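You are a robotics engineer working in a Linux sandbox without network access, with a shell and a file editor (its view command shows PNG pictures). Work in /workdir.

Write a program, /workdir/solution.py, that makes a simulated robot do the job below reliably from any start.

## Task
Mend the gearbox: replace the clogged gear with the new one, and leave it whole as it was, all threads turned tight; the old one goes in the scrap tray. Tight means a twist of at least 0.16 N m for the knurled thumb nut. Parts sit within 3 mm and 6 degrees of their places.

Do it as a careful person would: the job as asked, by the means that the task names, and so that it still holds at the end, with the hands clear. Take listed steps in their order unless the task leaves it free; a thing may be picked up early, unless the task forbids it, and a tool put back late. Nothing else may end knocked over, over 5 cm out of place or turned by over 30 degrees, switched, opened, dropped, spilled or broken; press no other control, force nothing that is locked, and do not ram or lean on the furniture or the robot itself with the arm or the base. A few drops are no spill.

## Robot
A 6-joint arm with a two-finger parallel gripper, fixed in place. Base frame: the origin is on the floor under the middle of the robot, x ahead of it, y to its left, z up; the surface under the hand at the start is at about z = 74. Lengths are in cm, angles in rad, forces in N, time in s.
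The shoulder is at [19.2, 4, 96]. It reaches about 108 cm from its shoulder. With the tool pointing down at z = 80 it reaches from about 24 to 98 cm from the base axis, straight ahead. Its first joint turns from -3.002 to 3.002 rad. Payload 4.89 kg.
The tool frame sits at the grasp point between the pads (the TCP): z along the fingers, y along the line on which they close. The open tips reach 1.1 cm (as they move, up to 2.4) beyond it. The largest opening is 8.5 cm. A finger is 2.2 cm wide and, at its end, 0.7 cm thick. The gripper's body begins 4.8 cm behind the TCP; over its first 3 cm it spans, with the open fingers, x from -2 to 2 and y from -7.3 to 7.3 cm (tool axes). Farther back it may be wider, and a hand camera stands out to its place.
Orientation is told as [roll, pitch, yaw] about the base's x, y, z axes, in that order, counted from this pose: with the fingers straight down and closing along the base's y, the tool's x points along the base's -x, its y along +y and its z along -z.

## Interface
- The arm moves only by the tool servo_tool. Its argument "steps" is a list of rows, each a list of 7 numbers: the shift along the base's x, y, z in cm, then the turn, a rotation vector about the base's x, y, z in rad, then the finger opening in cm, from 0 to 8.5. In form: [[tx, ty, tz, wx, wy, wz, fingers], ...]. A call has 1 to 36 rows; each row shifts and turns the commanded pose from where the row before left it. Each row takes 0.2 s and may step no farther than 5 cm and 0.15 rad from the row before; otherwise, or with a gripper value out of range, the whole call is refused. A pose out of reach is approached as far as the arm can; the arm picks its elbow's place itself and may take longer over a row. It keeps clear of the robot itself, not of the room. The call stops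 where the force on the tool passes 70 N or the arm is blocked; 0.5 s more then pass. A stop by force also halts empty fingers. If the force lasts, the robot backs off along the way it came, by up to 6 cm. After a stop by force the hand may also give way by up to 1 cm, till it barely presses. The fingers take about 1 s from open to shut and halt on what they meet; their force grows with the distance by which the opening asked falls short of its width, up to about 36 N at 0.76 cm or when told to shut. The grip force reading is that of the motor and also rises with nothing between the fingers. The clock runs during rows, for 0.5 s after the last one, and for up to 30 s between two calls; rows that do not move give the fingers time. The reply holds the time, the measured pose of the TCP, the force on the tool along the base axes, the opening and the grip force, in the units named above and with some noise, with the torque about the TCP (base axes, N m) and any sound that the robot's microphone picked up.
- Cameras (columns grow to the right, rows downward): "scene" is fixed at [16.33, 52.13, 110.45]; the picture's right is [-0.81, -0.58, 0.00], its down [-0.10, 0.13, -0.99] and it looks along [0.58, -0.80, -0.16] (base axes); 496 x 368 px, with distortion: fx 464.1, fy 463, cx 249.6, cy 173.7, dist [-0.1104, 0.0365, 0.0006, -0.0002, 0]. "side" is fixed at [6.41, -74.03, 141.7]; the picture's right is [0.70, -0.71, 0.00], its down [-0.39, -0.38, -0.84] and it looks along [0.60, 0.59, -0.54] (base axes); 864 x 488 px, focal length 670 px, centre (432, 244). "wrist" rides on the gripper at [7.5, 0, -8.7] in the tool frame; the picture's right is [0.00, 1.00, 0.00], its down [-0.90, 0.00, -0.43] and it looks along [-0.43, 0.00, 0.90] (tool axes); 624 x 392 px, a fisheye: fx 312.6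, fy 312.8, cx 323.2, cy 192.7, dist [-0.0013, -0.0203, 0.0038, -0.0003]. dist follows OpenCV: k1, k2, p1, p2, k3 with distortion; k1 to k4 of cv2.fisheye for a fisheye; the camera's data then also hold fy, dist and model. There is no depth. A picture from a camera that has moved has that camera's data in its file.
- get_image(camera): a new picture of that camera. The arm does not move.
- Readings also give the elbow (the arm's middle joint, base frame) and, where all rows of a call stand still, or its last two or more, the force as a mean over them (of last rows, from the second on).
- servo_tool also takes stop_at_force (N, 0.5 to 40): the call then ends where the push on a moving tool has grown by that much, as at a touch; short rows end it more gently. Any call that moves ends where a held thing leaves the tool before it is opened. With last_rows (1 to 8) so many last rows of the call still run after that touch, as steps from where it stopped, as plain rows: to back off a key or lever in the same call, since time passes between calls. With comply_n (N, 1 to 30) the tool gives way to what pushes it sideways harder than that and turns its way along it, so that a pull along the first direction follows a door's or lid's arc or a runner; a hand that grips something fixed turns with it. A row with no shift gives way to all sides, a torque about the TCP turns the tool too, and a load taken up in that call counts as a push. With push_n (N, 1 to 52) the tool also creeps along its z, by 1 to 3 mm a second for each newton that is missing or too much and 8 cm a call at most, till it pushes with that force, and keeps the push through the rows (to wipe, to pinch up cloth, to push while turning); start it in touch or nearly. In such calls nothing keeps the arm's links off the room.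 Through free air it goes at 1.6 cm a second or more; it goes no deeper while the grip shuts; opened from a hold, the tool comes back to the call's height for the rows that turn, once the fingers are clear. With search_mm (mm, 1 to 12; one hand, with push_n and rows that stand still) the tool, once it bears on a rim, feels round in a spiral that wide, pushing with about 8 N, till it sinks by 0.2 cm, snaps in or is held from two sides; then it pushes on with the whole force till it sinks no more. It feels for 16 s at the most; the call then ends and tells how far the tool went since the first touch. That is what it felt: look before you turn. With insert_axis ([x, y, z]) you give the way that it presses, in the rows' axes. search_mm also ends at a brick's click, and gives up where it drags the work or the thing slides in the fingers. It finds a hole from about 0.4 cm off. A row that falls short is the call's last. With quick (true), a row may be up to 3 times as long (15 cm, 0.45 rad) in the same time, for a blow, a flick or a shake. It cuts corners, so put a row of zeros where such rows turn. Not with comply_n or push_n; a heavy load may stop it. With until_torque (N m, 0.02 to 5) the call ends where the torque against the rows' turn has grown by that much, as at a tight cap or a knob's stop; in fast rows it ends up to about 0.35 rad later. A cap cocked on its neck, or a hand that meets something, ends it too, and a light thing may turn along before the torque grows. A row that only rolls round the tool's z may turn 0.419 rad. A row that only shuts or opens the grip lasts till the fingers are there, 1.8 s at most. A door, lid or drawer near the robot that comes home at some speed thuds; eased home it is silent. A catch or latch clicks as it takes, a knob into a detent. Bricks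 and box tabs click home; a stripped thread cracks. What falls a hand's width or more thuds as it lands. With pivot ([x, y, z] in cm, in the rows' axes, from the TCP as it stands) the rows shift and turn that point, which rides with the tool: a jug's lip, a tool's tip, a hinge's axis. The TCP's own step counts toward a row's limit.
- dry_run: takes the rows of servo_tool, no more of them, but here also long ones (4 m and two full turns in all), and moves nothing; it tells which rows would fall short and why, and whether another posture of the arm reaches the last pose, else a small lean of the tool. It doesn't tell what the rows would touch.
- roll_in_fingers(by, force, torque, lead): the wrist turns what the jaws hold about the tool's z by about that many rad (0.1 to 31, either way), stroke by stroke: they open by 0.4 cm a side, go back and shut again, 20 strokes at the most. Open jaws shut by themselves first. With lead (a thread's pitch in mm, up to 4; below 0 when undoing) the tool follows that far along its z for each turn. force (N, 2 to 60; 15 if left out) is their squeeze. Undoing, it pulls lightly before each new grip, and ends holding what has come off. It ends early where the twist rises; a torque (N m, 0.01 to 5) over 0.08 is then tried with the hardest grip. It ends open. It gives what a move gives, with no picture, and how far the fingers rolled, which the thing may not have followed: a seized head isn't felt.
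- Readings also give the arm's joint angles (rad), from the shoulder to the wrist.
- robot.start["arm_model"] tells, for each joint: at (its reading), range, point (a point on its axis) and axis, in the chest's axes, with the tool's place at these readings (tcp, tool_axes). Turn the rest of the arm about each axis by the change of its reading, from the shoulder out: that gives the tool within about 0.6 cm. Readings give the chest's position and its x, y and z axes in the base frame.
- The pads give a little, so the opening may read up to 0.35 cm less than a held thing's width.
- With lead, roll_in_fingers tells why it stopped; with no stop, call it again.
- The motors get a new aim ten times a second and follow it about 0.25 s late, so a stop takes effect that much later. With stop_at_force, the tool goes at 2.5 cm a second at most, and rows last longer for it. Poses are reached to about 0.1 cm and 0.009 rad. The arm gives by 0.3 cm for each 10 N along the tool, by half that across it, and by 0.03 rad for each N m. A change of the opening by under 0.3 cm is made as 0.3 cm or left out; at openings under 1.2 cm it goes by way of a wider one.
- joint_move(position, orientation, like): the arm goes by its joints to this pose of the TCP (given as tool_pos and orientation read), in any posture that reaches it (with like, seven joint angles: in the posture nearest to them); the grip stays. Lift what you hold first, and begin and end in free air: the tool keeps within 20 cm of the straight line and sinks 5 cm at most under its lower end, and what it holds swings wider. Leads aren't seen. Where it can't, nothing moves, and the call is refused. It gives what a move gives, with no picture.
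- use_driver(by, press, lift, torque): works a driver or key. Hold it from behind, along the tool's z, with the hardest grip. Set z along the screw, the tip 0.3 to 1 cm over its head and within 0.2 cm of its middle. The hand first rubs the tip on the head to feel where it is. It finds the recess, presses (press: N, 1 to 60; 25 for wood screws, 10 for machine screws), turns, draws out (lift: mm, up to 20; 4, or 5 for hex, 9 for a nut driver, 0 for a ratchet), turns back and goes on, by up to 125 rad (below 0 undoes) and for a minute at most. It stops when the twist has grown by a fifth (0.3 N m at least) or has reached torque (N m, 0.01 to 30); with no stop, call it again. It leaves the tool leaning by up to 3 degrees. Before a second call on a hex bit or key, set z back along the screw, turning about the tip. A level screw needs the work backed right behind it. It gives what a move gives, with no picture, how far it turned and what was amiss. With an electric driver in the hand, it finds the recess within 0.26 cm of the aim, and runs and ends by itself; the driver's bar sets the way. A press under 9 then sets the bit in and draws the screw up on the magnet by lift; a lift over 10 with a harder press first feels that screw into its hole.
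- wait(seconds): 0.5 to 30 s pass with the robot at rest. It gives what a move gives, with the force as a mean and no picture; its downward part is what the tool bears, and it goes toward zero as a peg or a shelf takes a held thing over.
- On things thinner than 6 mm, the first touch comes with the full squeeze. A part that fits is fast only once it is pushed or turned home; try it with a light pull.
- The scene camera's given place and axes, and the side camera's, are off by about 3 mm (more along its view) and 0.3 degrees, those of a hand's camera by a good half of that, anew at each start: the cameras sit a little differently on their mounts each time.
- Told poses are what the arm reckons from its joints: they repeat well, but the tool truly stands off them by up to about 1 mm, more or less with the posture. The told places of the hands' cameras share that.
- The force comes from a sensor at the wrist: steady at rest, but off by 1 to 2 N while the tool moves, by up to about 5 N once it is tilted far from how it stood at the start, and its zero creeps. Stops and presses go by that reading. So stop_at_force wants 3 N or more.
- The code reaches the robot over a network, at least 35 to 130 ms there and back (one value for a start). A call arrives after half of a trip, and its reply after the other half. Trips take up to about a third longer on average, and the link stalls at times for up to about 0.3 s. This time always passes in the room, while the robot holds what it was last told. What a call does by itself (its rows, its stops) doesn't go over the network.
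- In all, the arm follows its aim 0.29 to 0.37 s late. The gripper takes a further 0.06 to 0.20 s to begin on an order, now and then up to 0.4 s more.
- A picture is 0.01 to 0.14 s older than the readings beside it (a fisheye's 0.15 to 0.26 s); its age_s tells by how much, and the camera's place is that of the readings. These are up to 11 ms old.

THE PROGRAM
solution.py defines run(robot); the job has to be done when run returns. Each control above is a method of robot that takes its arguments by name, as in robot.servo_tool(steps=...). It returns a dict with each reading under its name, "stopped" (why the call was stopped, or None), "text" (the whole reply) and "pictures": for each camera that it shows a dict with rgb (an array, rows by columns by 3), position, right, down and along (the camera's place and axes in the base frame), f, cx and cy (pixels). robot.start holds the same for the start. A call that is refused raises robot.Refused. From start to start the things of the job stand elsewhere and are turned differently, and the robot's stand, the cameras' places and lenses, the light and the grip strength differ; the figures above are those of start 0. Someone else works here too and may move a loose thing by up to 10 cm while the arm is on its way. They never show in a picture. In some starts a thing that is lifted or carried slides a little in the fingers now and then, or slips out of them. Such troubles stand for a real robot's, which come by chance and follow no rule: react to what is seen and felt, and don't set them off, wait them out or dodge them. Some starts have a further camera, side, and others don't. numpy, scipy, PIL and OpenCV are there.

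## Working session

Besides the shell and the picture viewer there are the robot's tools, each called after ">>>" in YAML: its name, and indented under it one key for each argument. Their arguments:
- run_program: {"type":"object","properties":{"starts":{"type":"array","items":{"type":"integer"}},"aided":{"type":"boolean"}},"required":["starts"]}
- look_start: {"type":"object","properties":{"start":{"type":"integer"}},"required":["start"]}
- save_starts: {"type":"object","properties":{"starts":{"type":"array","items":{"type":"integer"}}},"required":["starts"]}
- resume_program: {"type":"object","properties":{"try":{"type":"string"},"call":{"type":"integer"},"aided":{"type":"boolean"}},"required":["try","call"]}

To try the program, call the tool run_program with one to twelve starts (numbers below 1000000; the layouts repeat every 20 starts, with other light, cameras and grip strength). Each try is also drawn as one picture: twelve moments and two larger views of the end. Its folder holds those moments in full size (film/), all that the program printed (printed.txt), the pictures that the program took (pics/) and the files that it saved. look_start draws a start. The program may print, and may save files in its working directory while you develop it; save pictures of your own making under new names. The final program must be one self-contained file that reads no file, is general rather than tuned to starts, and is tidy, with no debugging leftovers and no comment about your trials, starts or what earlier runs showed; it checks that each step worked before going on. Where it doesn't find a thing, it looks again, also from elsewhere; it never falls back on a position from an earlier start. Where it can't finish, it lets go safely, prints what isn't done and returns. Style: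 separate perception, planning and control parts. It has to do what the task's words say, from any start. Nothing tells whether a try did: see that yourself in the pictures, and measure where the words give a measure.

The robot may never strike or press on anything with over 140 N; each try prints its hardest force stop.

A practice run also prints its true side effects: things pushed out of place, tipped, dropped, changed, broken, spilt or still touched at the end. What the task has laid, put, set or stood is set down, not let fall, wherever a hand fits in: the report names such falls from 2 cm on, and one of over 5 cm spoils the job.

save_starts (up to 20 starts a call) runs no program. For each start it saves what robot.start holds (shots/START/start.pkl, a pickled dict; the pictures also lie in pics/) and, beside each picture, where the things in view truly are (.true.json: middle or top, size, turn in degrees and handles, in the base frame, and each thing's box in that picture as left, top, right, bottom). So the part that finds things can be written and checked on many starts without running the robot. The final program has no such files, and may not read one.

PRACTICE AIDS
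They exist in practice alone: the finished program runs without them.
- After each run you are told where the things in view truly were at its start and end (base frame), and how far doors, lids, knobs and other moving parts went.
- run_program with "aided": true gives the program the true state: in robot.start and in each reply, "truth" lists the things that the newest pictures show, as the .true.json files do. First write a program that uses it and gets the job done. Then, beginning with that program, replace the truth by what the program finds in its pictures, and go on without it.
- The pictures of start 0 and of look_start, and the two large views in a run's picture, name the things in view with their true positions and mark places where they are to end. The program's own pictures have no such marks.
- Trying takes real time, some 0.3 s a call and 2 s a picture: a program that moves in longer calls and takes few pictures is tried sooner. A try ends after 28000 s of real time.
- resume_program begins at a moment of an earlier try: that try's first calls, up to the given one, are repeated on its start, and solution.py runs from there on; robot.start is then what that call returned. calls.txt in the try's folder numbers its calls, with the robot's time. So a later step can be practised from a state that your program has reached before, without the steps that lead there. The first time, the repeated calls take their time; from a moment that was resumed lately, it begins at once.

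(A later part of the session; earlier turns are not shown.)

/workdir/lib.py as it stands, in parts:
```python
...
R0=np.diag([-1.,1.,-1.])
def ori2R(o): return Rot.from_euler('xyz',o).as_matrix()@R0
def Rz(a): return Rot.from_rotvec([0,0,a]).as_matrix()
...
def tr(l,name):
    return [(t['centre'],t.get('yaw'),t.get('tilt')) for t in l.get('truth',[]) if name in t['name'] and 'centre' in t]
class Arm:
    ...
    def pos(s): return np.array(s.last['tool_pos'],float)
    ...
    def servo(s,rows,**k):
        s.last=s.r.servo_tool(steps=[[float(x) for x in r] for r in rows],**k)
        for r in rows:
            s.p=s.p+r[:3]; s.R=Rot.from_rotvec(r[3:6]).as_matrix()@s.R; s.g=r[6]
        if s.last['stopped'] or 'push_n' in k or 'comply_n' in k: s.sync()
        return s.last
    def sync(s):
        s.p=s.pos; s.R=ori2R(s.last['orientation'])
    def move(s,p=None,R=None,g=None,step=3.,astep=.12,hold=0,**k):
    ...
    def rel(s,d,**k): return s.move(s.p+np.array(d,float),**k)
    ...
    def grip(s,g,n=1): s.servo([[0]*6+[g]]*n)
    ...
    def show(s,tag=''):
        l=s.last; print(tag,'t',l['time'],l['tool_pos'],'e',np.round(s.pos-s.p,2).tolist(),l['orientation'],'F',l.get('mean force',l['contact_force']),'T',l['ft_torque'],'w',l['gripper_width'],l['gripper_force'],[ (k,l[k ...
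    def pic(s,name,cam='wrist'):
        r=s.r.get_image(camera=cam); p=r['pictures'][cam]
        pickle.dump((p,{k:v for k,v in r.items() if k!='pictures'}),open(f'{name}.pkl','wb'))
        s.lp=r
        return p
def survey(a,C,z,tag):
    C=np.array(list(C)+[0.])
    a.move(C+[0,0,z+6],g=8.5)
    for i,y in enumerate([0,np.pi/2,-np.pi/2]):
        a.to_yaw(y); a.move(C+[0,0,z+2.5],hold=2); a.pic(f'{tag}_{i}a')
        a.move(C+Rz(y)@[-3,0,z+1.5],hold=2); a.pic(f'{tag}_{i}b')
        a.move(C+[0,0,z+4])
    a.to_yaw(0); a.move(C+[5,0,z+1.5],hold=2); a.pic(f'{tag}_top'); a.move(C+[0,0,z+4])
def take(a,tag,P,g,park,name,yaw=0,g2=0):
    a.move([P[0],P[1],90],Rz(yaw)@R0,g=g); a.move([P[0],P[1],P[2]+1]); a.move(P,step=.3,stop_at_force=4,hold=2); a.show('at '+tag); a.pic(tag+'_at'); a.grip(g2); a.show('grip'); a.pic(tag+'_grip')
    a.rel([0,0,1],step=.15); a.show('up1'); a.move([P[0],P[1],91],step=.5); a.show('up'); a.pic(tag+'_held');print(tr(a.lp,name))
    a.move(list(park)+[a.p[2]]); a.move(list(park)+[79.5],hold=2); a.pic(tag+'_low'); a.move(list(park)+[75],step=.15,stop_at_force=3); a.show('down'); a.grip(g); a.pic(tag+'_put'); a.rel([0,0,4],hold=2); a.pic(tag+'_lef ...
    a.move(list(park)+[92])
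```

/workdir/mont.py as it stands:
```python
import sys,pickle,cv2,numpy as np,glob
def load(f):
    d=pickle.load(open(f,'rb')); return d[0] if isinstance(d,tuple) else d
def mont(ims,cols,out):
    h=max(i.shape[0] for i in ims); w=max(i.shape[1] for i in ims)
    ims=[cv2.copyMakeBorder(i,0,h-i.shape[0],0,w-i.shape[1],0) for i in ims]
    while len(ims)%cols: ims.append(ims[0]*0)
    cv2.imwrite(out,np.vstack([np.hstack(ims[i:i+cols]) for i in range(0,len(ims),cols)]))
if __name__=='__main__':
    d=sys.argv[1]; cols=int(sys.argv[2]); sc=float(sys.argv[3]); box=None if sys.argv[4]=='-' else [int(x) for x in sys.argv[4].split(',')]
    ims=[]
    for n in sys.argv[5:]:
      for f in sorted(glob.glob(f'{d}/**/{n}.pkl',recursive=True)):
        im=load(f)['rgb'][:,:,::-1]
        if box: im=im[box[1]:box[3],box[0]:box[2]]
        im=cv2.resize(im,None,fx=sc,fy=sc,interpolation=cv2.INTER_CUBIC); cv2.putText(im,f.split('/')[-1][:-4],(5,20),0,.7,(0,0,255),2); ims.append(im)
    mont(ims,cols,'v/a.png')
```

>>> resume_program:
  try: "runs/007_start0"
  call: 281
  aided: true

```text
start 0: the program ran to its end; ended at 428 s after 50 calls; force stops 0; side effects: none; picture: runs/008_start0/film.png
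truly, at the start (base frame, cm): new gear middle [63.8, -30.4, 74.7], turned 106.0 degrees; filament guide middle [63.0, -15.7, 80.7], turned -90.0 degrees; large reduction gear middle [63.0, -15.0, 82.4], turned -90.0 degrees; gear cover middle [63.0, -15.0, 82.6], turned -90.0 degrees; bracket fan middle [63.0, -15.0, 84.4], turned -90.0 degrees; knurled thumb nut middle [58.8, -15.0, 85.2], turned -90.0 degrees; knurled thumb nut middle [67.2, -15.0, 85.2], turned -90.0 degrees; clogged gear middle [63.0, -15.0, 80.5], turned -90.0 degrees; scrap tray top [69.0, -45.0, 74.4], turned -90.0 degrees
truly, at the end (base frame, cm): new gear middle [63.8, -30.4, 74.7], turned 106.0 degrees; filament guide middle [63.0, -15.7, 80.7], turned -90.0 degrees; large reduction gear middle [48.1, 8.0, 74.9], turned -90.0 degrees; gear cover middle [48.0, -1.0, 75.1], turned -90.0 degrees; bracket fan middle [48.0, -11.9, 74.7], turned -90.0 degrees; knurled thumb nut middle [48.0, -28.0, 75.2], turned -100.0 degrees; knurled thumb nut middle [48.0, -22.0, 75.2], turned -102.0 degrees; clogged gear middle [63.0, -15.0, 80.5], turned -90.0 degrees; scrap tray top [69.0, -45.0, 74.4], turned -90.0 degrees; leaflet middle [91.9, -10.9, 87.3], turned -99.0 degrees; scrap tray middle [69.0, -45.0, 75.5], turned -90.0 degrees
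at big t 376.6 [62.98, -15.03, 84.76] e [-0.02, -0.03, 0.01] [0.002, 0.007, 0.004] F [-0.11, -0.44, 0.44] T [0.05, -0.03, 0.0] w 2.96 0.1 
grip t 378.1 [62.98, -15.0, 84.76] e [-0.02, 0.0, 0.01] [0.002, 0.007, 0.004] F [-0.2, 0.26, 0.42] T [0.08, -0.05, 0.02] w 1.79 36.0 
up1 t 380.2 [63.04, -14.98, 85.7] e [0.04, 0.02, -0.05] [0.002, 0.007, 0.004] F [0.2, -0.1, -0.9] T [0.07, 0.03, 0.0] w 1.79 35.4 
up t 383.1 [63.02, -15.02, 91.03] e [0.02, -0.02, 0.03] [0.002, 0.007, 0.004] F [-0.2, 0.0, -0.9] T [-0.01, -0.04, -0.03] w 1.79 35.8 
[([63.0, -15.0, 88.7], -90.0, 0)]
STOP stopped in row 18: the force on the tool changed by as much as was ask
down t 391.7 [48.05, 7.99, 77.25] e [0.0, 0.0, 0.0] [0.002, 0.009, 0.004] F [0.2, -0.6, -0.5] T [0.09, 0.0, 0.0] w 1.79 35.9 
[([48.1, 8.0, 74.9], -90.0, 0)]
```

```bash
cd /workdir; d=$(ls -d runs/* | tail -1); echo $d; tail -1 $d/calls.txt; python3 mont.py $d 4 1.7 190,60,460,330 big_at big_held big_low big_left 'bigT*' 'guide_*'
```

```text
runs/008_start0
331 428.0 s servo_tool
```

View /workdir/v/a.png

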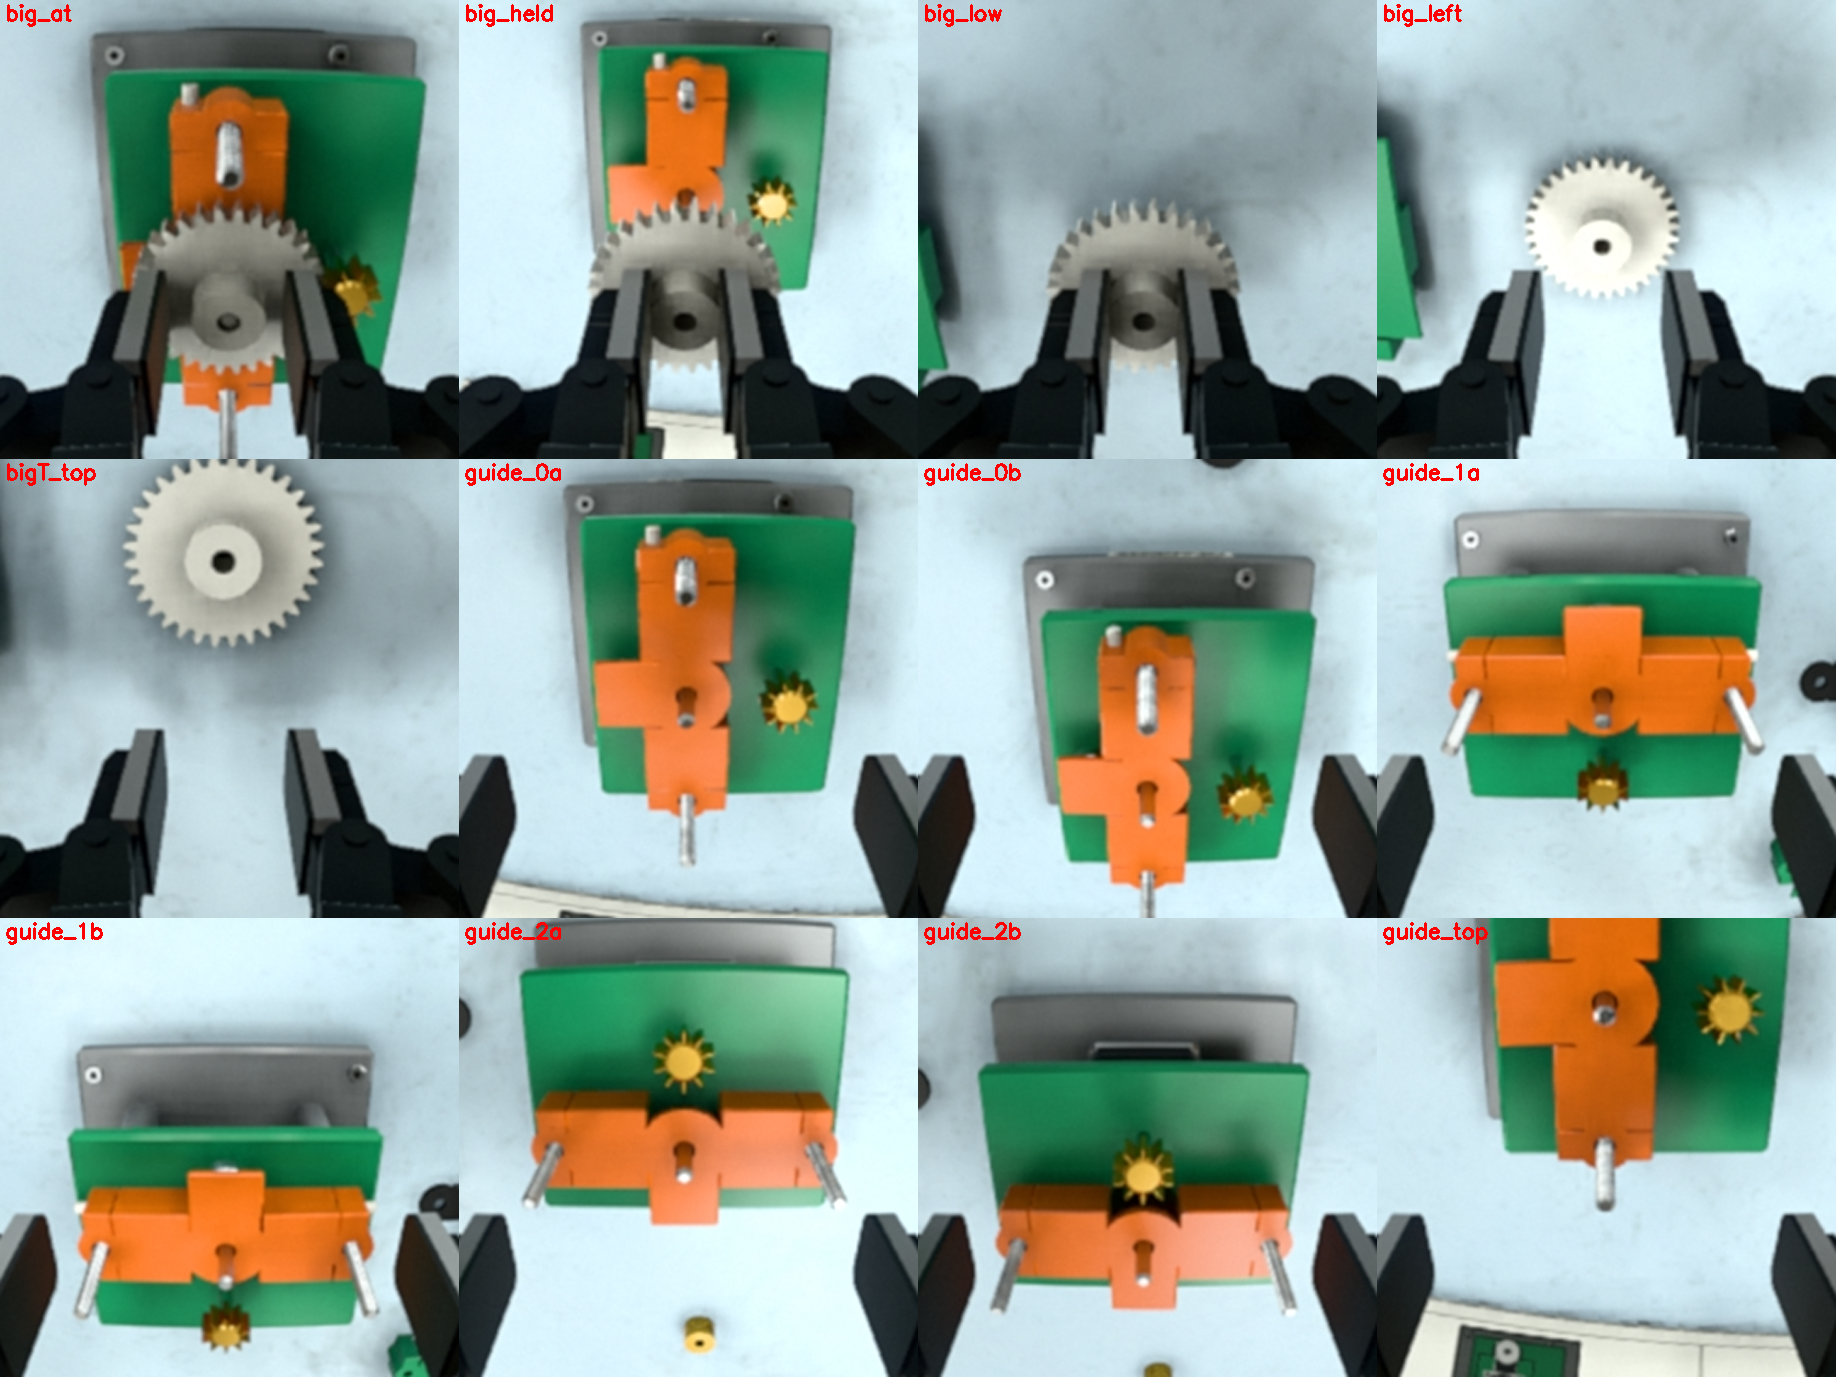

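```bash
cd /workdir; cat > body.py <<'E'
def run(robot):
    a=Arm(robot)
    G=np.array([63.,-15,0])
    take(a,'guide',G+[2.4,0,82.8],3.8,[65.4,2],'guide')
    survey(a,[63,2],77,'guideT'); a.move([63,2,92])
    survey(a,G[:2],85,'old')
    take(a,'old',G+[0,0,82.45],2.8,[63,-38],'clogged',yaw=1.05)
    survey(a,G[:2],85,'bare')
    a.move([63.8,-30.4,92]); survey(a,[63.8,-30.4],77,'new')
E
cat lib.py body.py > solution.py
```

```text
(no output)
```

>>> resume_program:
  try: "runs/008_start0"
  call: 331
  aided: true

```text
start 0: the program ran to its end; ended at 583 s after 146 calls; force stops 0; side effects: none; picture: runs/009_start0/film.png
truly, at the start (base frame, cm): new gear middle [63.8, -30.4, 74.7], turned 106.0 degrees; filament guide middle [63.0, -15.7, 80.7], turned -90.0 degrees; large reduction gear middle [63.0, -15.0, 82.4], turned -90.0 degrees; gear cover middle [63.0, -15.0, 82.6], turned -90.0 degrees; bracket fan middle [63.0, -15.0, 84.4], turned -90.0 degrees; knurled thumb nut middle [58.8, -15.0, 85.2], turned -90.0 degrees; knurled thumb nut middle [67.2, -15.0, 85.2], turned -90.0 degrees; clogged gear middle [63.0, -15.0, 80.5], turned -90.0 degrees; scrap tray top [69.0, -45.0, 74.4], turned -90.0 degrees
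truly, at the end (base frame, cm): new gear middle [63.9, -30.5, 74.7], turned 107.0 degrees; filament guide middle [63.0, 1.2, 74.9], turned -90.0 degrees; large reduction gear middle [48.1, 8.0, 74.9], turned -90.0 degrees; gear cover middle [48.0, -1.0, 75.1], turned -90.0 degrees; bracket fan middle [48.0, -11.9, 74.7], turned -90.0 degrees; knurled thumb nut middle [48.0, -28.0, 75.2], turned -100.0 degrees; knurled thumb nut middle [48.0, -22.0, 75.2], turned -102.0 degrees; clogged gear middle [60.0, -28.0, 74.7], turned -168.0 degrees; scrap tray top [69.8, -45.7, 74.4], turned -93.0 degrees; scrap tray middle [69.8, -45.7, 75.5], turned -93.0 degrees; leaflet middle [91.9, -10.9, 87.3], turned -99.0 degrees
at guide t 432.4 [65.44, -15.01, 82.74] e [0.04, -0.01, -0.06] [0.002, 0.005, 0.0] F [0.19, -0.34, -0.08] T [-0.01, 0.02, 0.03] w 3.84 0.1 
grip t 433.9 [65.45, -15.02, 82.75] e [0.05, -0.02, -0.05] [0.002, 0.003, 0.0] F [0.16, -0.39, 0.06] T [0.02, -0.01, 0.02] w 2.8 36.0 
up1 t 436.0 [65.46, -14.98, 83.75] e [0.06, 0.02, -0.05] [0.002, 0.003, 0.0] F [0.1, -0.4, -0.6] T [0.05, 0.0, -0.02] w 2.8 35.4 
up t 439.6 [65.43, -14.96, 90.89] e [0.03, 0.04, -0.11] [0.002, 0.005, 0.0] F [0.2, -0.2, -1.0] T [0.02, 0.04, -0.04] w 2.8 35.8 
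[([63.0, -15.7, 88.8], -90.0, 0)]
STOP stopped in row 16: the force on the tool changed by as much as was ask
down t 447.3 [65.43, 1.98, 77.34] e [0.0, 0.0, 0.0] [0.002, 0.007, 0.0] F [0.2, 0.2, 0.3] T [0.01, 0.09, -0.01] w 2.8 35.7 
[([63.0, 1.2, 74.9], -90.0, 0)]
at old t 509.2 [63.0, -14.95, 82.43] e [0.0, 0.05, -0.02] [0.0, -0.007, 1.049] F [0.02, -0.17, -0.09] T [-0.01, -0.01, -0.01] w 2.75 0.0 
grip t 510.5 [63.0, -14.95, 82.43] e [0.0, 0.05, -0.02] [0.0, -0.007, 1.049] F [0.02, -0.1, -0.05] T [0.01, -0.01, -0.01] w 1.76 35.6 
up1 t 512.6 [62.98, -14.97, 83.39] e [-0.02, 0.03, -0.06] [0.0, -0.007, 1.049] F [-0.5, -0.2, -0.8] T [0.0, -0.09, -0.04] w 1.76 35.7 
up t 516.4 [62.95, -14.92, 90.93] e [-0.05, 0.08, -0.07] [0.0, -0.007, 1.049] F [-0.3, -0.8, -0.8] T [0.09, -0.08, -0.03] w 1.76 35.9 
[([63.0, -14.9, 89.0], -90.0, 0)]
STOP stopped in row 7: the held thing left the tool; the commanded pose is 
STOP stopped in row 23: the force on the tool changed by as much as was ask
down t 525.5 [63.01, -38.01, 76.4] e [0.0, 0.0, 0.0] [0.003, -0.011, 1.051] F [-0.1, -0.4, 0.0] T [0.07, -0.01, -0.01] w 0.0 28.4 
[([60.0, -28.0, 74.7], -168.0, 180)]
```

```bash
cd /workdir; d=$(ls -d runs/* | tail -1); echo $d; tail -1 $d/calls.txt; python3 mont.py $d 4 1.45 170,30,480,330 guide_at guide_low guideT_1a guideT_2b old_0a old_1b old_at old_low bare_0a bare_1b bare_2b new_0b
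```

```text
runs/009_start0
477 582.8 s servo_tool
```

View /workdir/v/a.png

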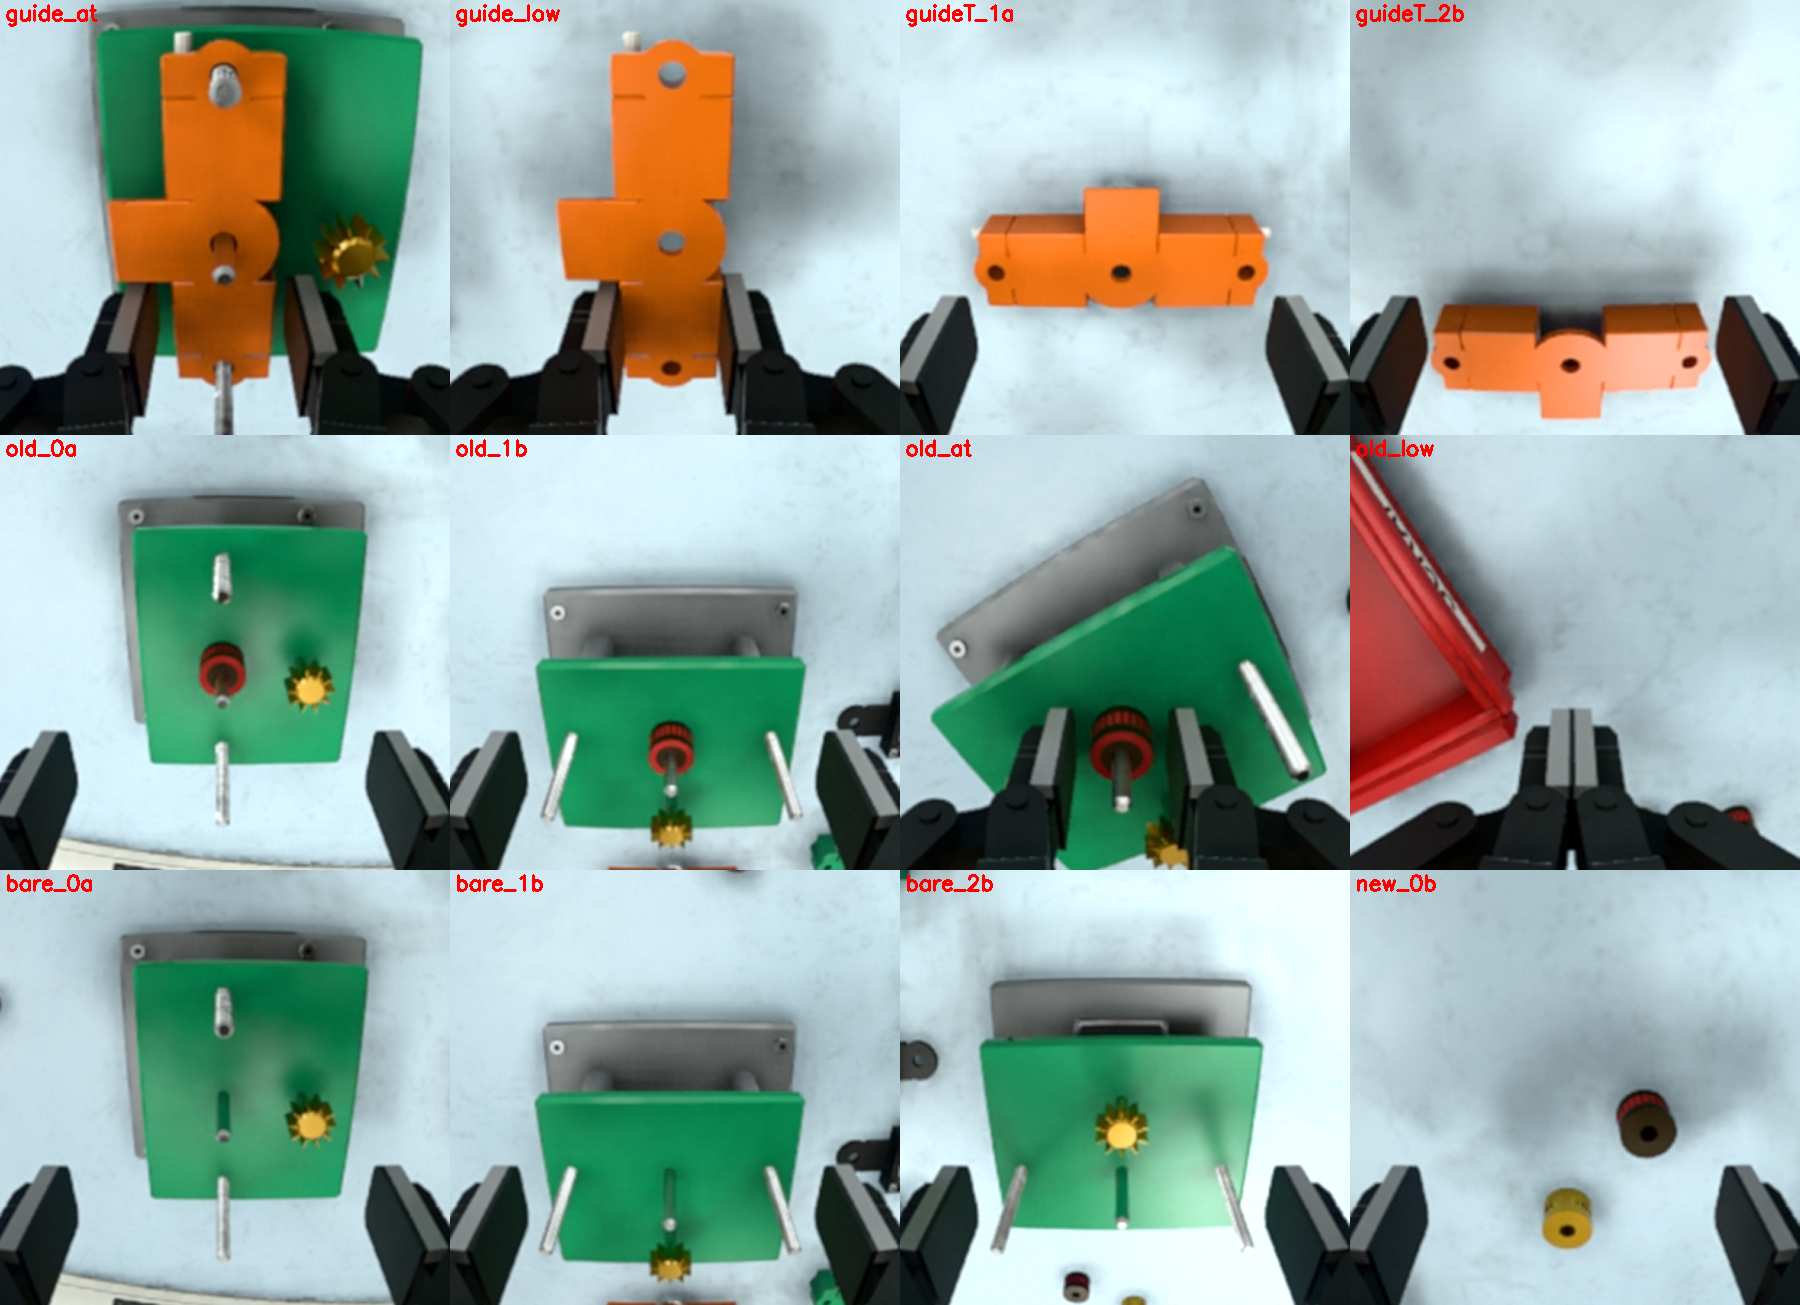

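```bash
cd /workdir
cat > cam.py <<'E'
import numpy as np, cv2, pickle, glob
from scipy.spatial.transform import Rotation as Rot
def load(f):
    d=pickle.load(open(f,'rb')); return d if isinstance(d,tuple) else (d,None)
def proj(p,P,corr=np.zeros(6)):
    R=np.array([p['right'],p['down'],p['along']])
    c=Rot.from_rotvec(corr[3:]).apply((P.reshape(-1,3)-p['position'])@R.T-corr[:3])
    r=np.hypot(c[:,0],c[:,1])+1e-9; th=np.arctan2(r,c[:,2]); k=p['dist']
    td=th*(1+k[0]*th**2+k[1]*th**4+k[2]*th**6+k[3]*th**8)
    return np.stack([p['cx']+p['f']*td*c[:,0]/r,p['cy']+p['fy']*td*c[:,1]/r],-1).reshape(P.shape[:-1]+(2,))
def ortho(p,C,hx,hy,s,corr=np.zeros(6),grid=True):
    xs=np.arange(-hx,hx,1/s); ys=np.arange(-hy,hy,1/s)
    X,Y=np.meshgrid(xs,ys[::-1]); P=np.stack([X+C[0],Y+C[1],X*0+C[2]],-1)
    uv=proj(p,P,corr).astype(np.float32)
    im=cv2.remap(p['rgb'][:,:,::-1],uv[...,0],uv[...,1],cv2.INTER_CUBIC)
    if grid:
        for x in range(-int(hx),int(hx)+1):
            for y in range(-int(hy),int(hy)+1):
                cv2.drawMarker(im,(int(round((x+hx)*s)),int(round((hy-y)*s))-1),(255,0,255),0,12 if x==0 and y==0 else 5,1)
    return im
E
cat > o1.py <<'E'
from cam import *; from mont import mont
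L=lambda r,n: load(f'runs/{r:03d}_start0/{n}.pkl')[0]
G=(63,-15)
ims=[ortho(L(9,'bare_top'),G+(79.8,),7.5,7.5,40),ortho(L(9,'bare_1a'),G+(74.8,),7.5,7.5,40),ortho(L(9,'bare_2a'),G+(74.8,),7.5,7.5,40),
ortho(L(8,'guide_top'),G+(81.5,),7.5,7.5,40),ortho(L(6,'cover_1a'),G+(83.7,),7.5,7.5,40),ortho(L(6,'fan_1a'),G+(85.1,),7.5,7.5,40)]
mont(ims,3,'v/a.png')
E
python3 o1.py
```

```text
(no output)
```

View /workdir/v/a.png

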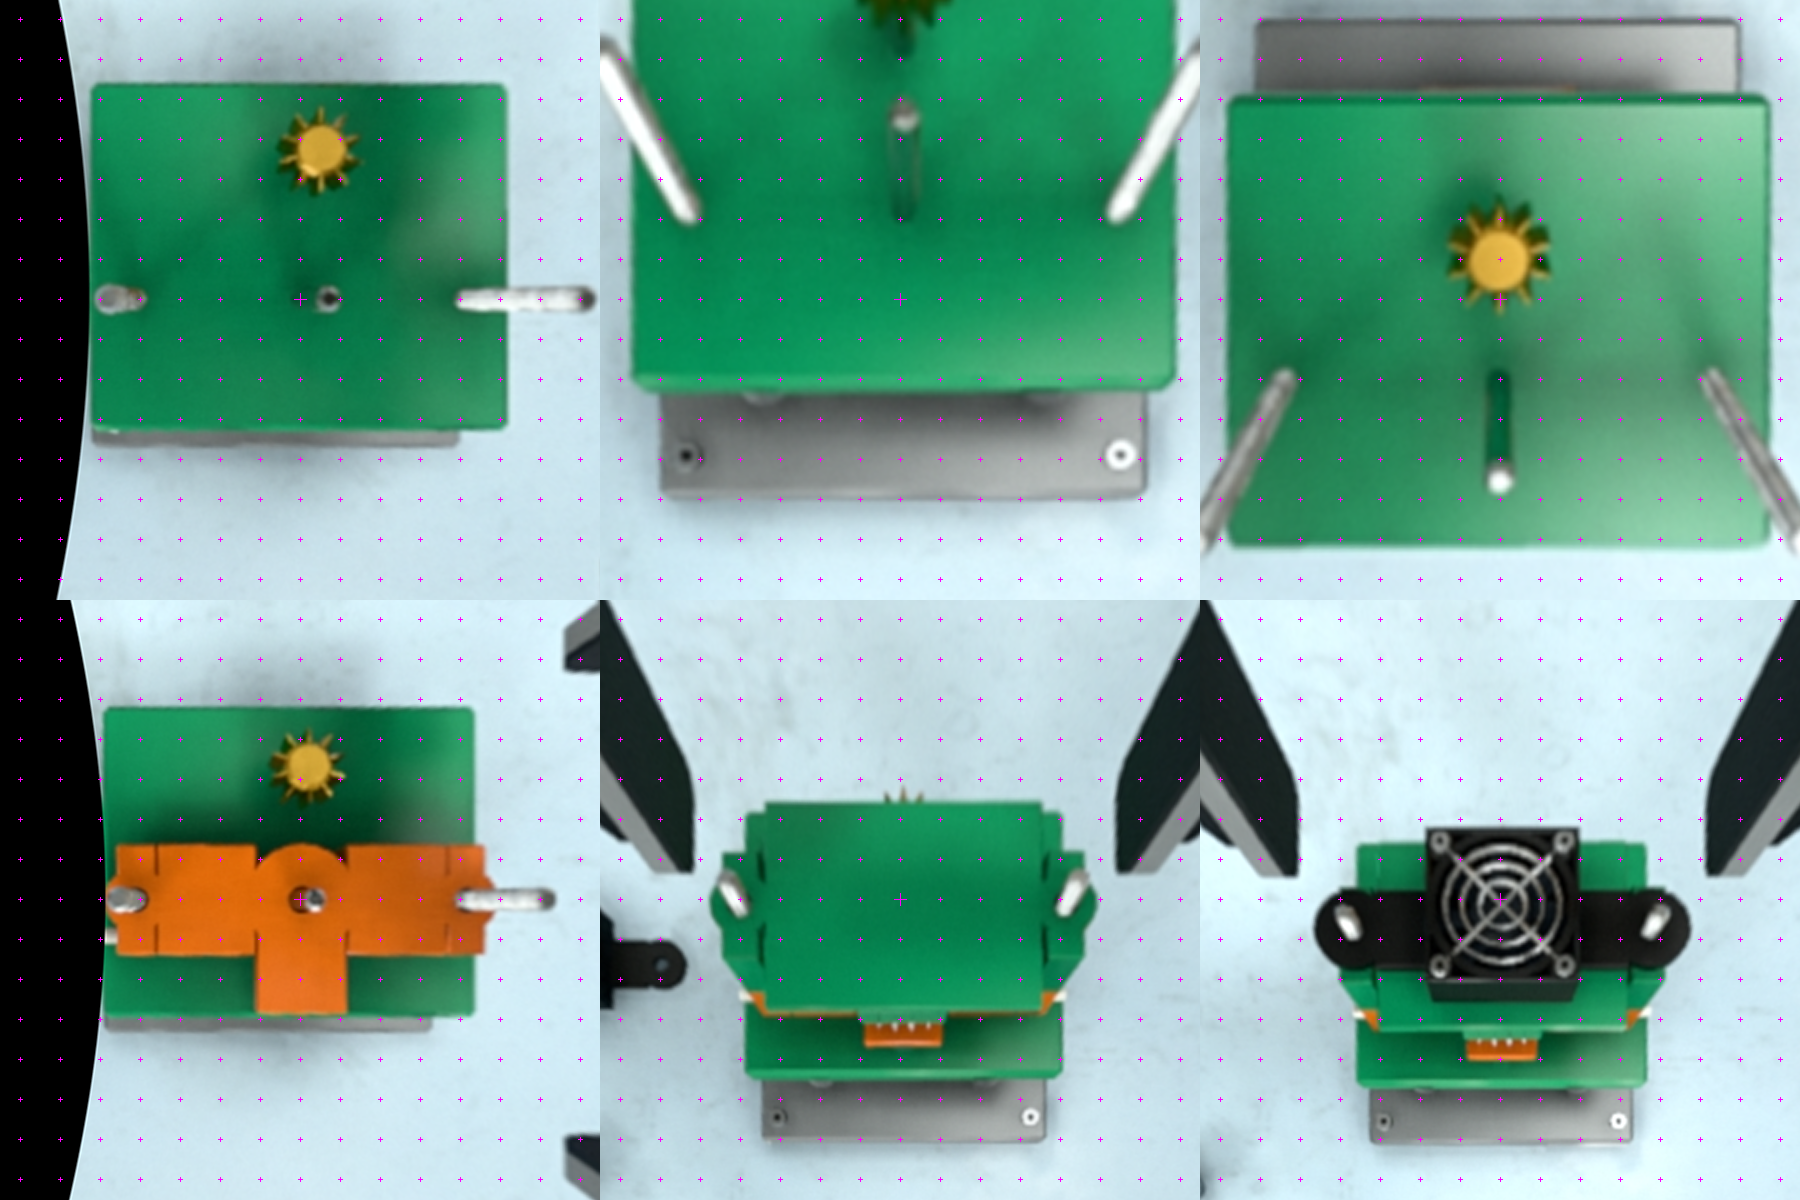

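```bash
cd /workdir; cat > o2.py <<'E'
from cam import *; from mont import mont
L=lambda r,n: load(f'runs/{r:03d}_start0/{n}.pkl')[0]
def crop(p,P,h=45,s=5):
    u,v=proj(p,np.array(P,float)).astype(int); im=cv2.copyMakeBorder(p['rgb'][:,:,::-1],h,h,h,h,0)[v:v+2*h,u:u+2*h]
    return cv2.resize(im,None,fx=s,fy=s,interpolation=cv2.INTER_CUBIC)
N=(63.9,-30.5,74.7)
ims=[crop(L(9,'new_0b'),N),crop(L(9,'new_1b'),N),crop(L(9,'new_2b'),N),crop(L(9,'new_top'),N),
crop(L(9,'old_at'),(63,-15,81)),crop(L(9,'old_held'),(63,-15,89)),crop(L(9,'new_1b'),(60,-28,74.7)),crop(L(6,'n0put'),(48,-22,75.5)),
crop(L(6,'n0put'),(48,-28,75.5)),crop(L(4,'n0'),(58.8,-15,85.5)),crop(L(9,'bare_1b'),(67.2,-15,83.5)),crop(L(9,'bare_2b'),(63,-13,82))]
mont(ims,4,'v/a.png')
E
python3 o2.py
```

```text
(no output)
```

View /workdir/v/a.png

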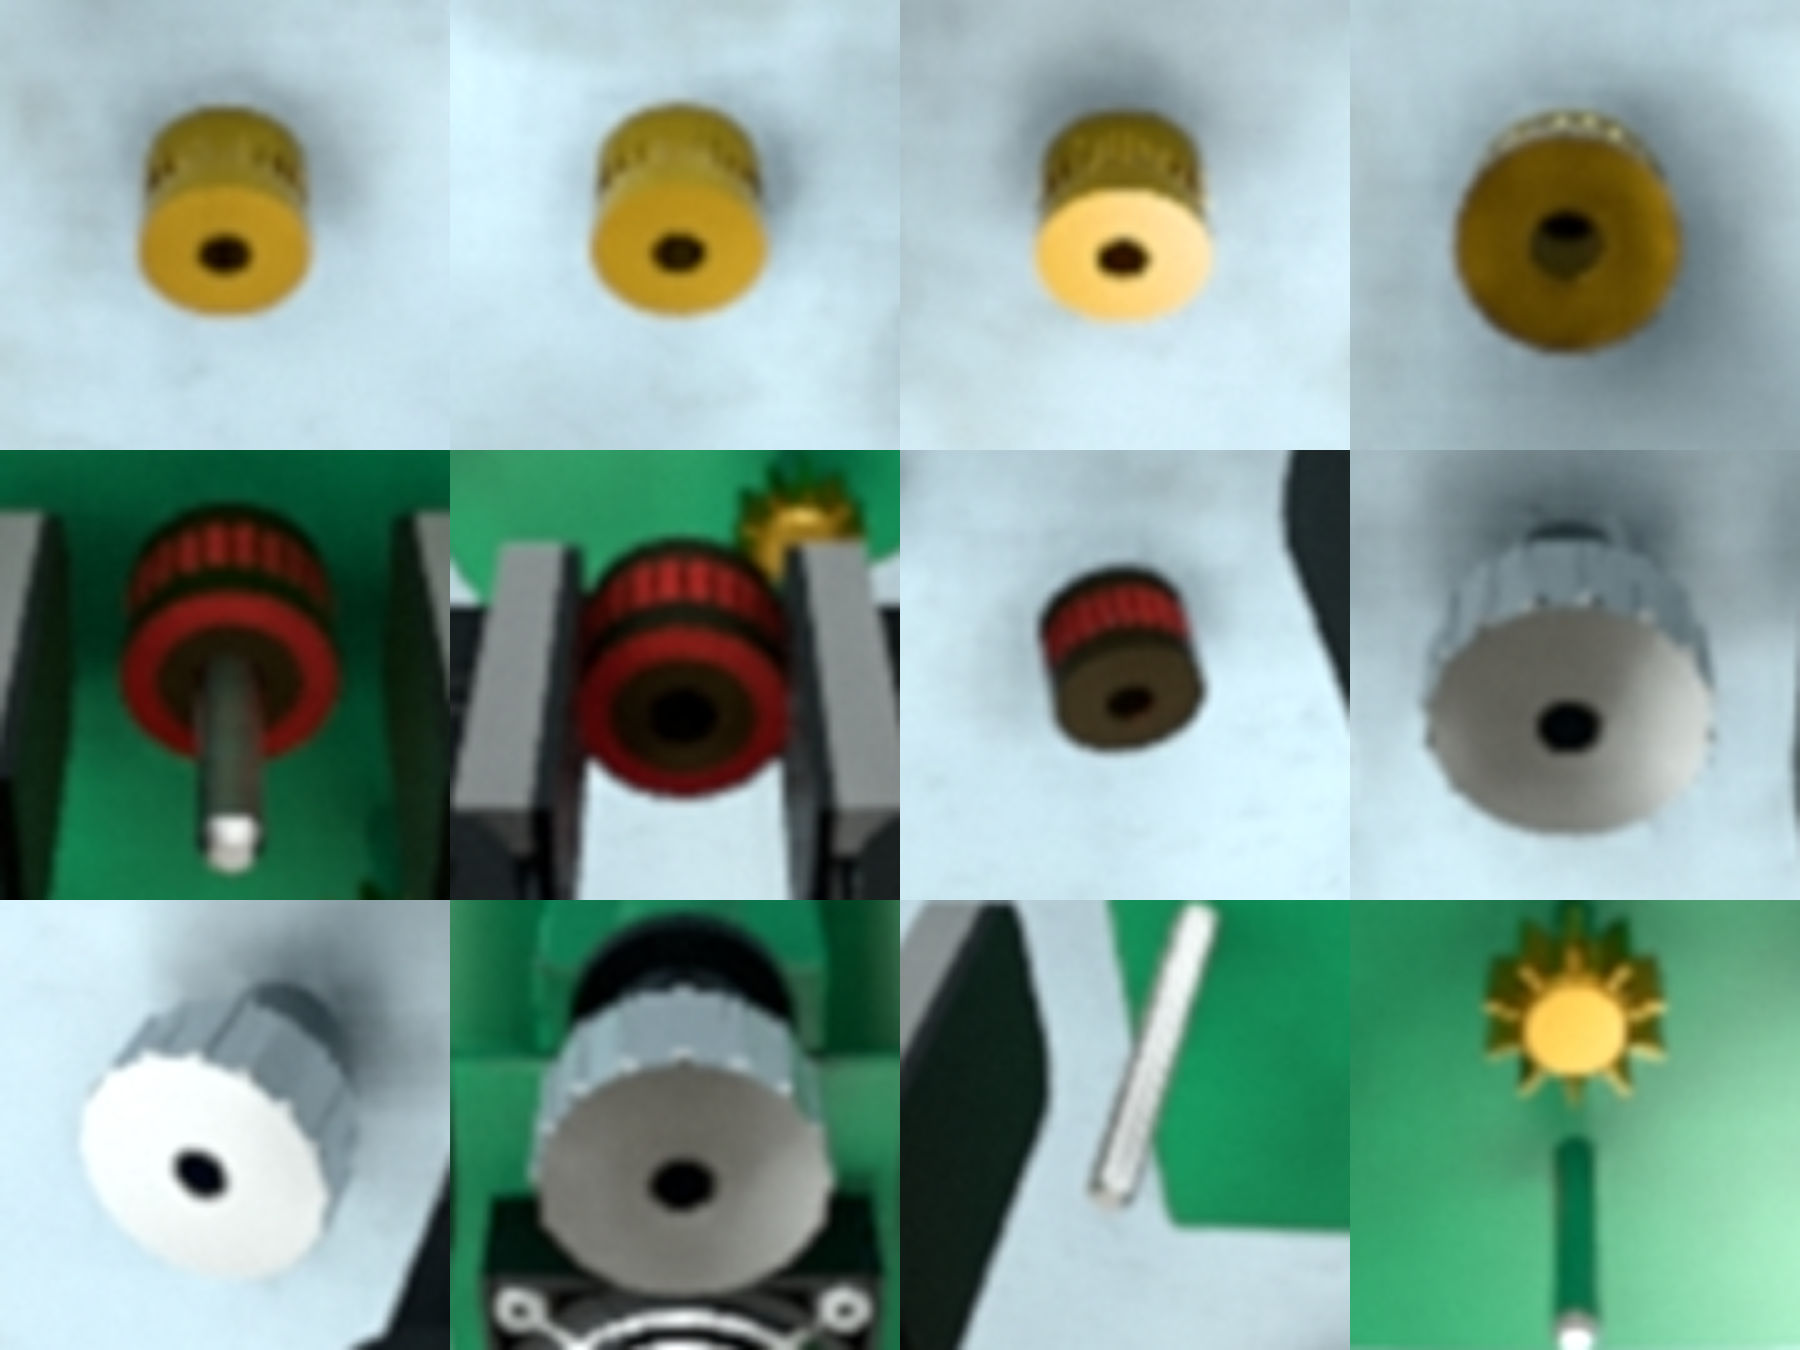

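```bash
cd /workdir; cat >> lib.py <<'E'
def settle(a,P,R=None,n=4,v=False):
    P=np.array(P,float); R=a.R if R is None else R
    a.move(P,R,hold=1); es=[]
    for i in range(n+1):
        e=P-a.pos; w=Rot.from_matrix(R@ori2R(a.last['orientation']).T).as_rotvec(); es.append((np.round(e,2).tolist(),np.round(w,3).tolist()))
        if np.abs(e).max()<.025 and np.abs(w).max()<.004 or i==n: break
        a.servo([list(e)+list(w)+[a.g],[0]*6+[a.g]])
    if v: print(es)
    a.p=P.copy(); a.R=R.copy()
def probe(a,P,R,z0,z1,offs,tag):
    for o in offs:
        settle(a,[P[0]+o[0],P[1]+o[1],z0],Rz(o[2])@R if len(o)>2 else R); p0=a.pos
        a.servo([[0,0,-.1,0,0,0,a.g]]*int(round((z0-z1)/.1)),stop_at_force=5)
        print(tag,o,'start',np.round(p0[:2]-P[:2],2),'end',np.round(a.pos[:2]-P[:2],2),a.pos[2],a.last['contact_force'],bool(a.last['stopped']))
        a.sync(); a.move([a.p[0],a.p[1],z0],step=.3)
E
cat > body.py <<'E'
def run(robot):
    a=Arm(robot)
    G=np.array([63.,-15,0]); R=Rz(1.05)@R0
    a.move([63.9,-30.5,82],R,g=3); settle(a,[63.9,-30.5,78.5],R,v=True); settle(a,[63.9,-30.5,76.65],R,v=True); a.pic('new_at'); a.grip(0); a.show(); a.pic('new_grip')
    a.move([63.9,-30.5,88.5]); a.pic('new_held'); print(tr(a.lp,'new')); a.move(G+[0,0,88.5]); settle(a,G+[0,0,86.4],R,v=True); a.pic('new_over');  print(tr(a.lp,'new'))
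    probe(a,G,R,86.3,85.0,[(0,0),(.06,0),(.12,0),(.18,0),(.25,0),(-.06,0),(-.12,0),(-.18,0),(-.25,0),(0,.1),(0,.18),(0,-.1),(0,-.18)],'gear')
    settle(a,G+[0,0,86.3],R); a.move(G+[0,0,82],step=.15,stop_at_force=5); a.show('seat'); a.grip(2.8); a.pic('new_seat'); a.rel([0,0,8]); a.pic('new_left'); print(tr(a.lp,'new'))
    a.move([65.4,1.95,90],R0,g=4); settle(a,[65.4,1.95,77.0],R0,v=True); a.pic('guide_at'); a.grip(0); a.pic('guide_grip'); a.move([65.4,1.95,89]); a.move(G+[2.4,0,89]); settle(a,G+[2.4,0,88.4],R0,v=True); a.pic('guide_over'); print(tr(a.lp,'guide'))
    probe(a,G+[2.4,0,0],R0,88.4,87,[(0,0),(.1,0),(.18,0),(-.1,0),(-.18,0),(0,.1),(0,.18),(0,-.1),(0,-.18)],'guide')
    settle(a,G+[2.4,0,88.4],R0); a.move(G+[2.4,0,82.3],step=.2,stop_at_force=5); a.show('seat'); a.grip(3.8); a.pic('guide_seat'); a.rel([0,0,8]); a.pic('guide_left'); print(tr(a.lp,'guide'))
E
cat lib.py body.py > solution.py
```

```text
(no output)
```

>>> resume_program:
  try: "runs/009_start0"
  call: 477
  aided: true

```text
start 0: the program ran to its end; ended at 858 s after 214 calls; force stops 0; side effects: none; picture: runs/010_start0/film.png
truly, at the start (base frame, cm): new gear middle [63.8, -30.4, 74.7], turned 106.0 degrees; filament guide middle [63.0, -15.7, 80.7], turned -90.0 degrees; large reduction gear middle [63.0, -15.0, 82.4], turned -90.0 degrees; gear cover middle [63.0, -15.0, 82.6], turned -90.0 degrees; bracket fan middle [63.0, -15.0, 84.4], turned -90.0 degrees; knurled thumb nut middle [58.8, -15.0, 85.2], turned -90.0 degrees; knurled thumb nut middle [67.2, -15.0, 85.2], turned -90.0 degrees; clogged gear middle [63.0, -15.0, 80.5], turned -90.0 degrees; scrap tray top [69.0, -45.0, 74.4], turned -90.0 degrees
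truly, at the end (base frame, cm): new gear middle [63.0, -15.0, 80.5], turned 106.0 degrees; filament guide middle [63.0, -15.8, 80.7], turned -90.0 degrees; large reduction gear middle [48.1, 8.0, 74.9], turned -90.0 degrees; gear cover middle [48.0, -1.0, 75.1], turned -90.0 degrees; bracket fan middle [48.0, -11.9, 74.7], turned -90.0 degrees; knurled thumb nut middle [48.0, -28.0, 75.2], turned -100.0 degrees; knurled thumb nut middle [48.0, -22.0, 75.2], turned -102.0 degrees; clogged gear middle [63.1, -42.0, 74.7], turned -82.0 degrees; scrap tray top [69.0, -45.0, 74.4], turned -90.0 degrees; leaflet middle [91.9, -10.9, 87.3], turned -99.0 degrees; scrap tray middle [69.0, -45.0, 75.5], turned -90.0 degrees
 [0.1  0.09] 85.68 [-0.4, -0.6, -0.3] True
gear (0.25, 0) start [0.26 0.03] end [0.26 0.03] 85.83 [-0.9, -0.7, -0.4] True
gear (-0.06, 0) start [0. 0.] end [-0.01  0.02] 85.05 [0.7, 0.9, 0.6] False
gear (-0.12, 0) start [-0.1  -0.04] end [-0.12 -0.05] 85.84 [0.0, -0.5, 0.2] True
gear (-0.18, 0) start [-0.13 -0.05] end [-0.14 -0.03] 85.84 [-0.3, -0.6, -0.4] True
gear (-0.25, 0) start [-0.26  0.  ] end [-0.24  0.02] 85.83 [-0.1, -0.6, 0.5] True
gear (0, 0.1) start [-0.04  0.14] end [0.01 0.12] 85.01 [0.1, -0.8, -0.4] False
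gear (0, 0.18) start [-0.08  0.2 ] end [0.   0.18] 85.03 [1.4, -3.2, 0.4] False
gear (0, -0.1) start [ 0.   -0.08] end [-0.01 -0.07] 85.81 [-0.3, -0.9, 0.0] True
gear (0, -0.18) start [ 0.04 -0.17] end [ 0.03 -0.16] 85.85 [-0.7, -0.6, 0.2] True
STOP stopped in row 28: the force on the tool changed by as much as was ask
seat t 734.2 [62.98, -14.92, 82.36] e [0.0, 0.0, 0.0] [-0.003, 0.0, 1.052] F [-0.2, -0.8, 0.4] T [0.13, -0.02, 0.02] w 1.79 36.0 
[([63.0, -15.0, 80.5], 106.0, 0)]
[([-0.03, 0.07, -0.04], [0.001, -0.002, -0.002]), ([-0.02, -0.01, 0.04], [-0.004, 0.005, 0.007]), ([0.02, -0.01, -0.04], [0.001, -0.002, -0.002]), ([0.0, 0.0, 0.06], [0.001, -0.002, -0.002]), ([0.02, 0.0, -0.05], [0.001, -0.002, -0.002])]
[([0.04, 0.01, -0.01], [0.001, -0.002, -0.002]), ([-0.06, -0.05, 0.03], [-0.002, 0.004, 0.005]), ([0.02, 0.01, -0.08], [0.002, -0.002, -0.002]), ([0.03, 0.01, 0.04], [0.002, -0.002, -0.002]), ([0.03, 0.01, 0.04], [0.002, -0.002, -0.002])]
[([63.0, -15.8, 86.2], -90.0, 0)]
guide (0, 0) start [0.   0.02] end [ 0.04 -0.05] 87.02 [-0.4, -0.5, -0.1] False
guide (0.1, 0) start [ 0.09 -0.08] end [ 0.08 -0.02] 87.03 [-0.6, -0.6, -0.1] False
guide (0.18, 0) start [0.14 0.07] end [0.09 0.03] 87.0 [-1.0, -0.8, -0.4] False
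guide (-0.1, 0) start [-0.11 -0.03] end [-0.07  0.06] 86.95 [-0.8, -0.8, 0.0] False
guide (-0.18, 0) start [-0.16  0.04] end [-0.15  0.01] 87.81 [-0.3, -0.7, 0.3] True
guide (0, 0.1) start [0.01 0.19] end [0.03 0.11] 86.95 [-0.3, -0.7, -0.1] False
guide (0, 0.18) start [0.02 0.12] end [0.01 0.15] 86.99 [-0.3, -0.3, -0.2] False
guide (0, -0.1) start [-0.04 -0.11] end [-0.01 -0.12] 87.83 [-1.2, -0.6, 0.4] True
guide (0, -0.18) start [ 0.02 -0.19] end [ 0.04 -0.17] 87.8 [-0.6, -1.0, 0.6] True
STOP stopped in row 30: the force on the tool changed by as much as was ask
seat t 854.8 [65.4, -15.02, 82.85] e [0.0, 0.0, 0.0] [0.002, 0.002, 0.002] F [-0.4, -0.2, 0.2] T [0.03, -0.1, 0.0] w 2.8 35.7 
[([63.0, -15.8, 80.7], -90.0, 0)]
```

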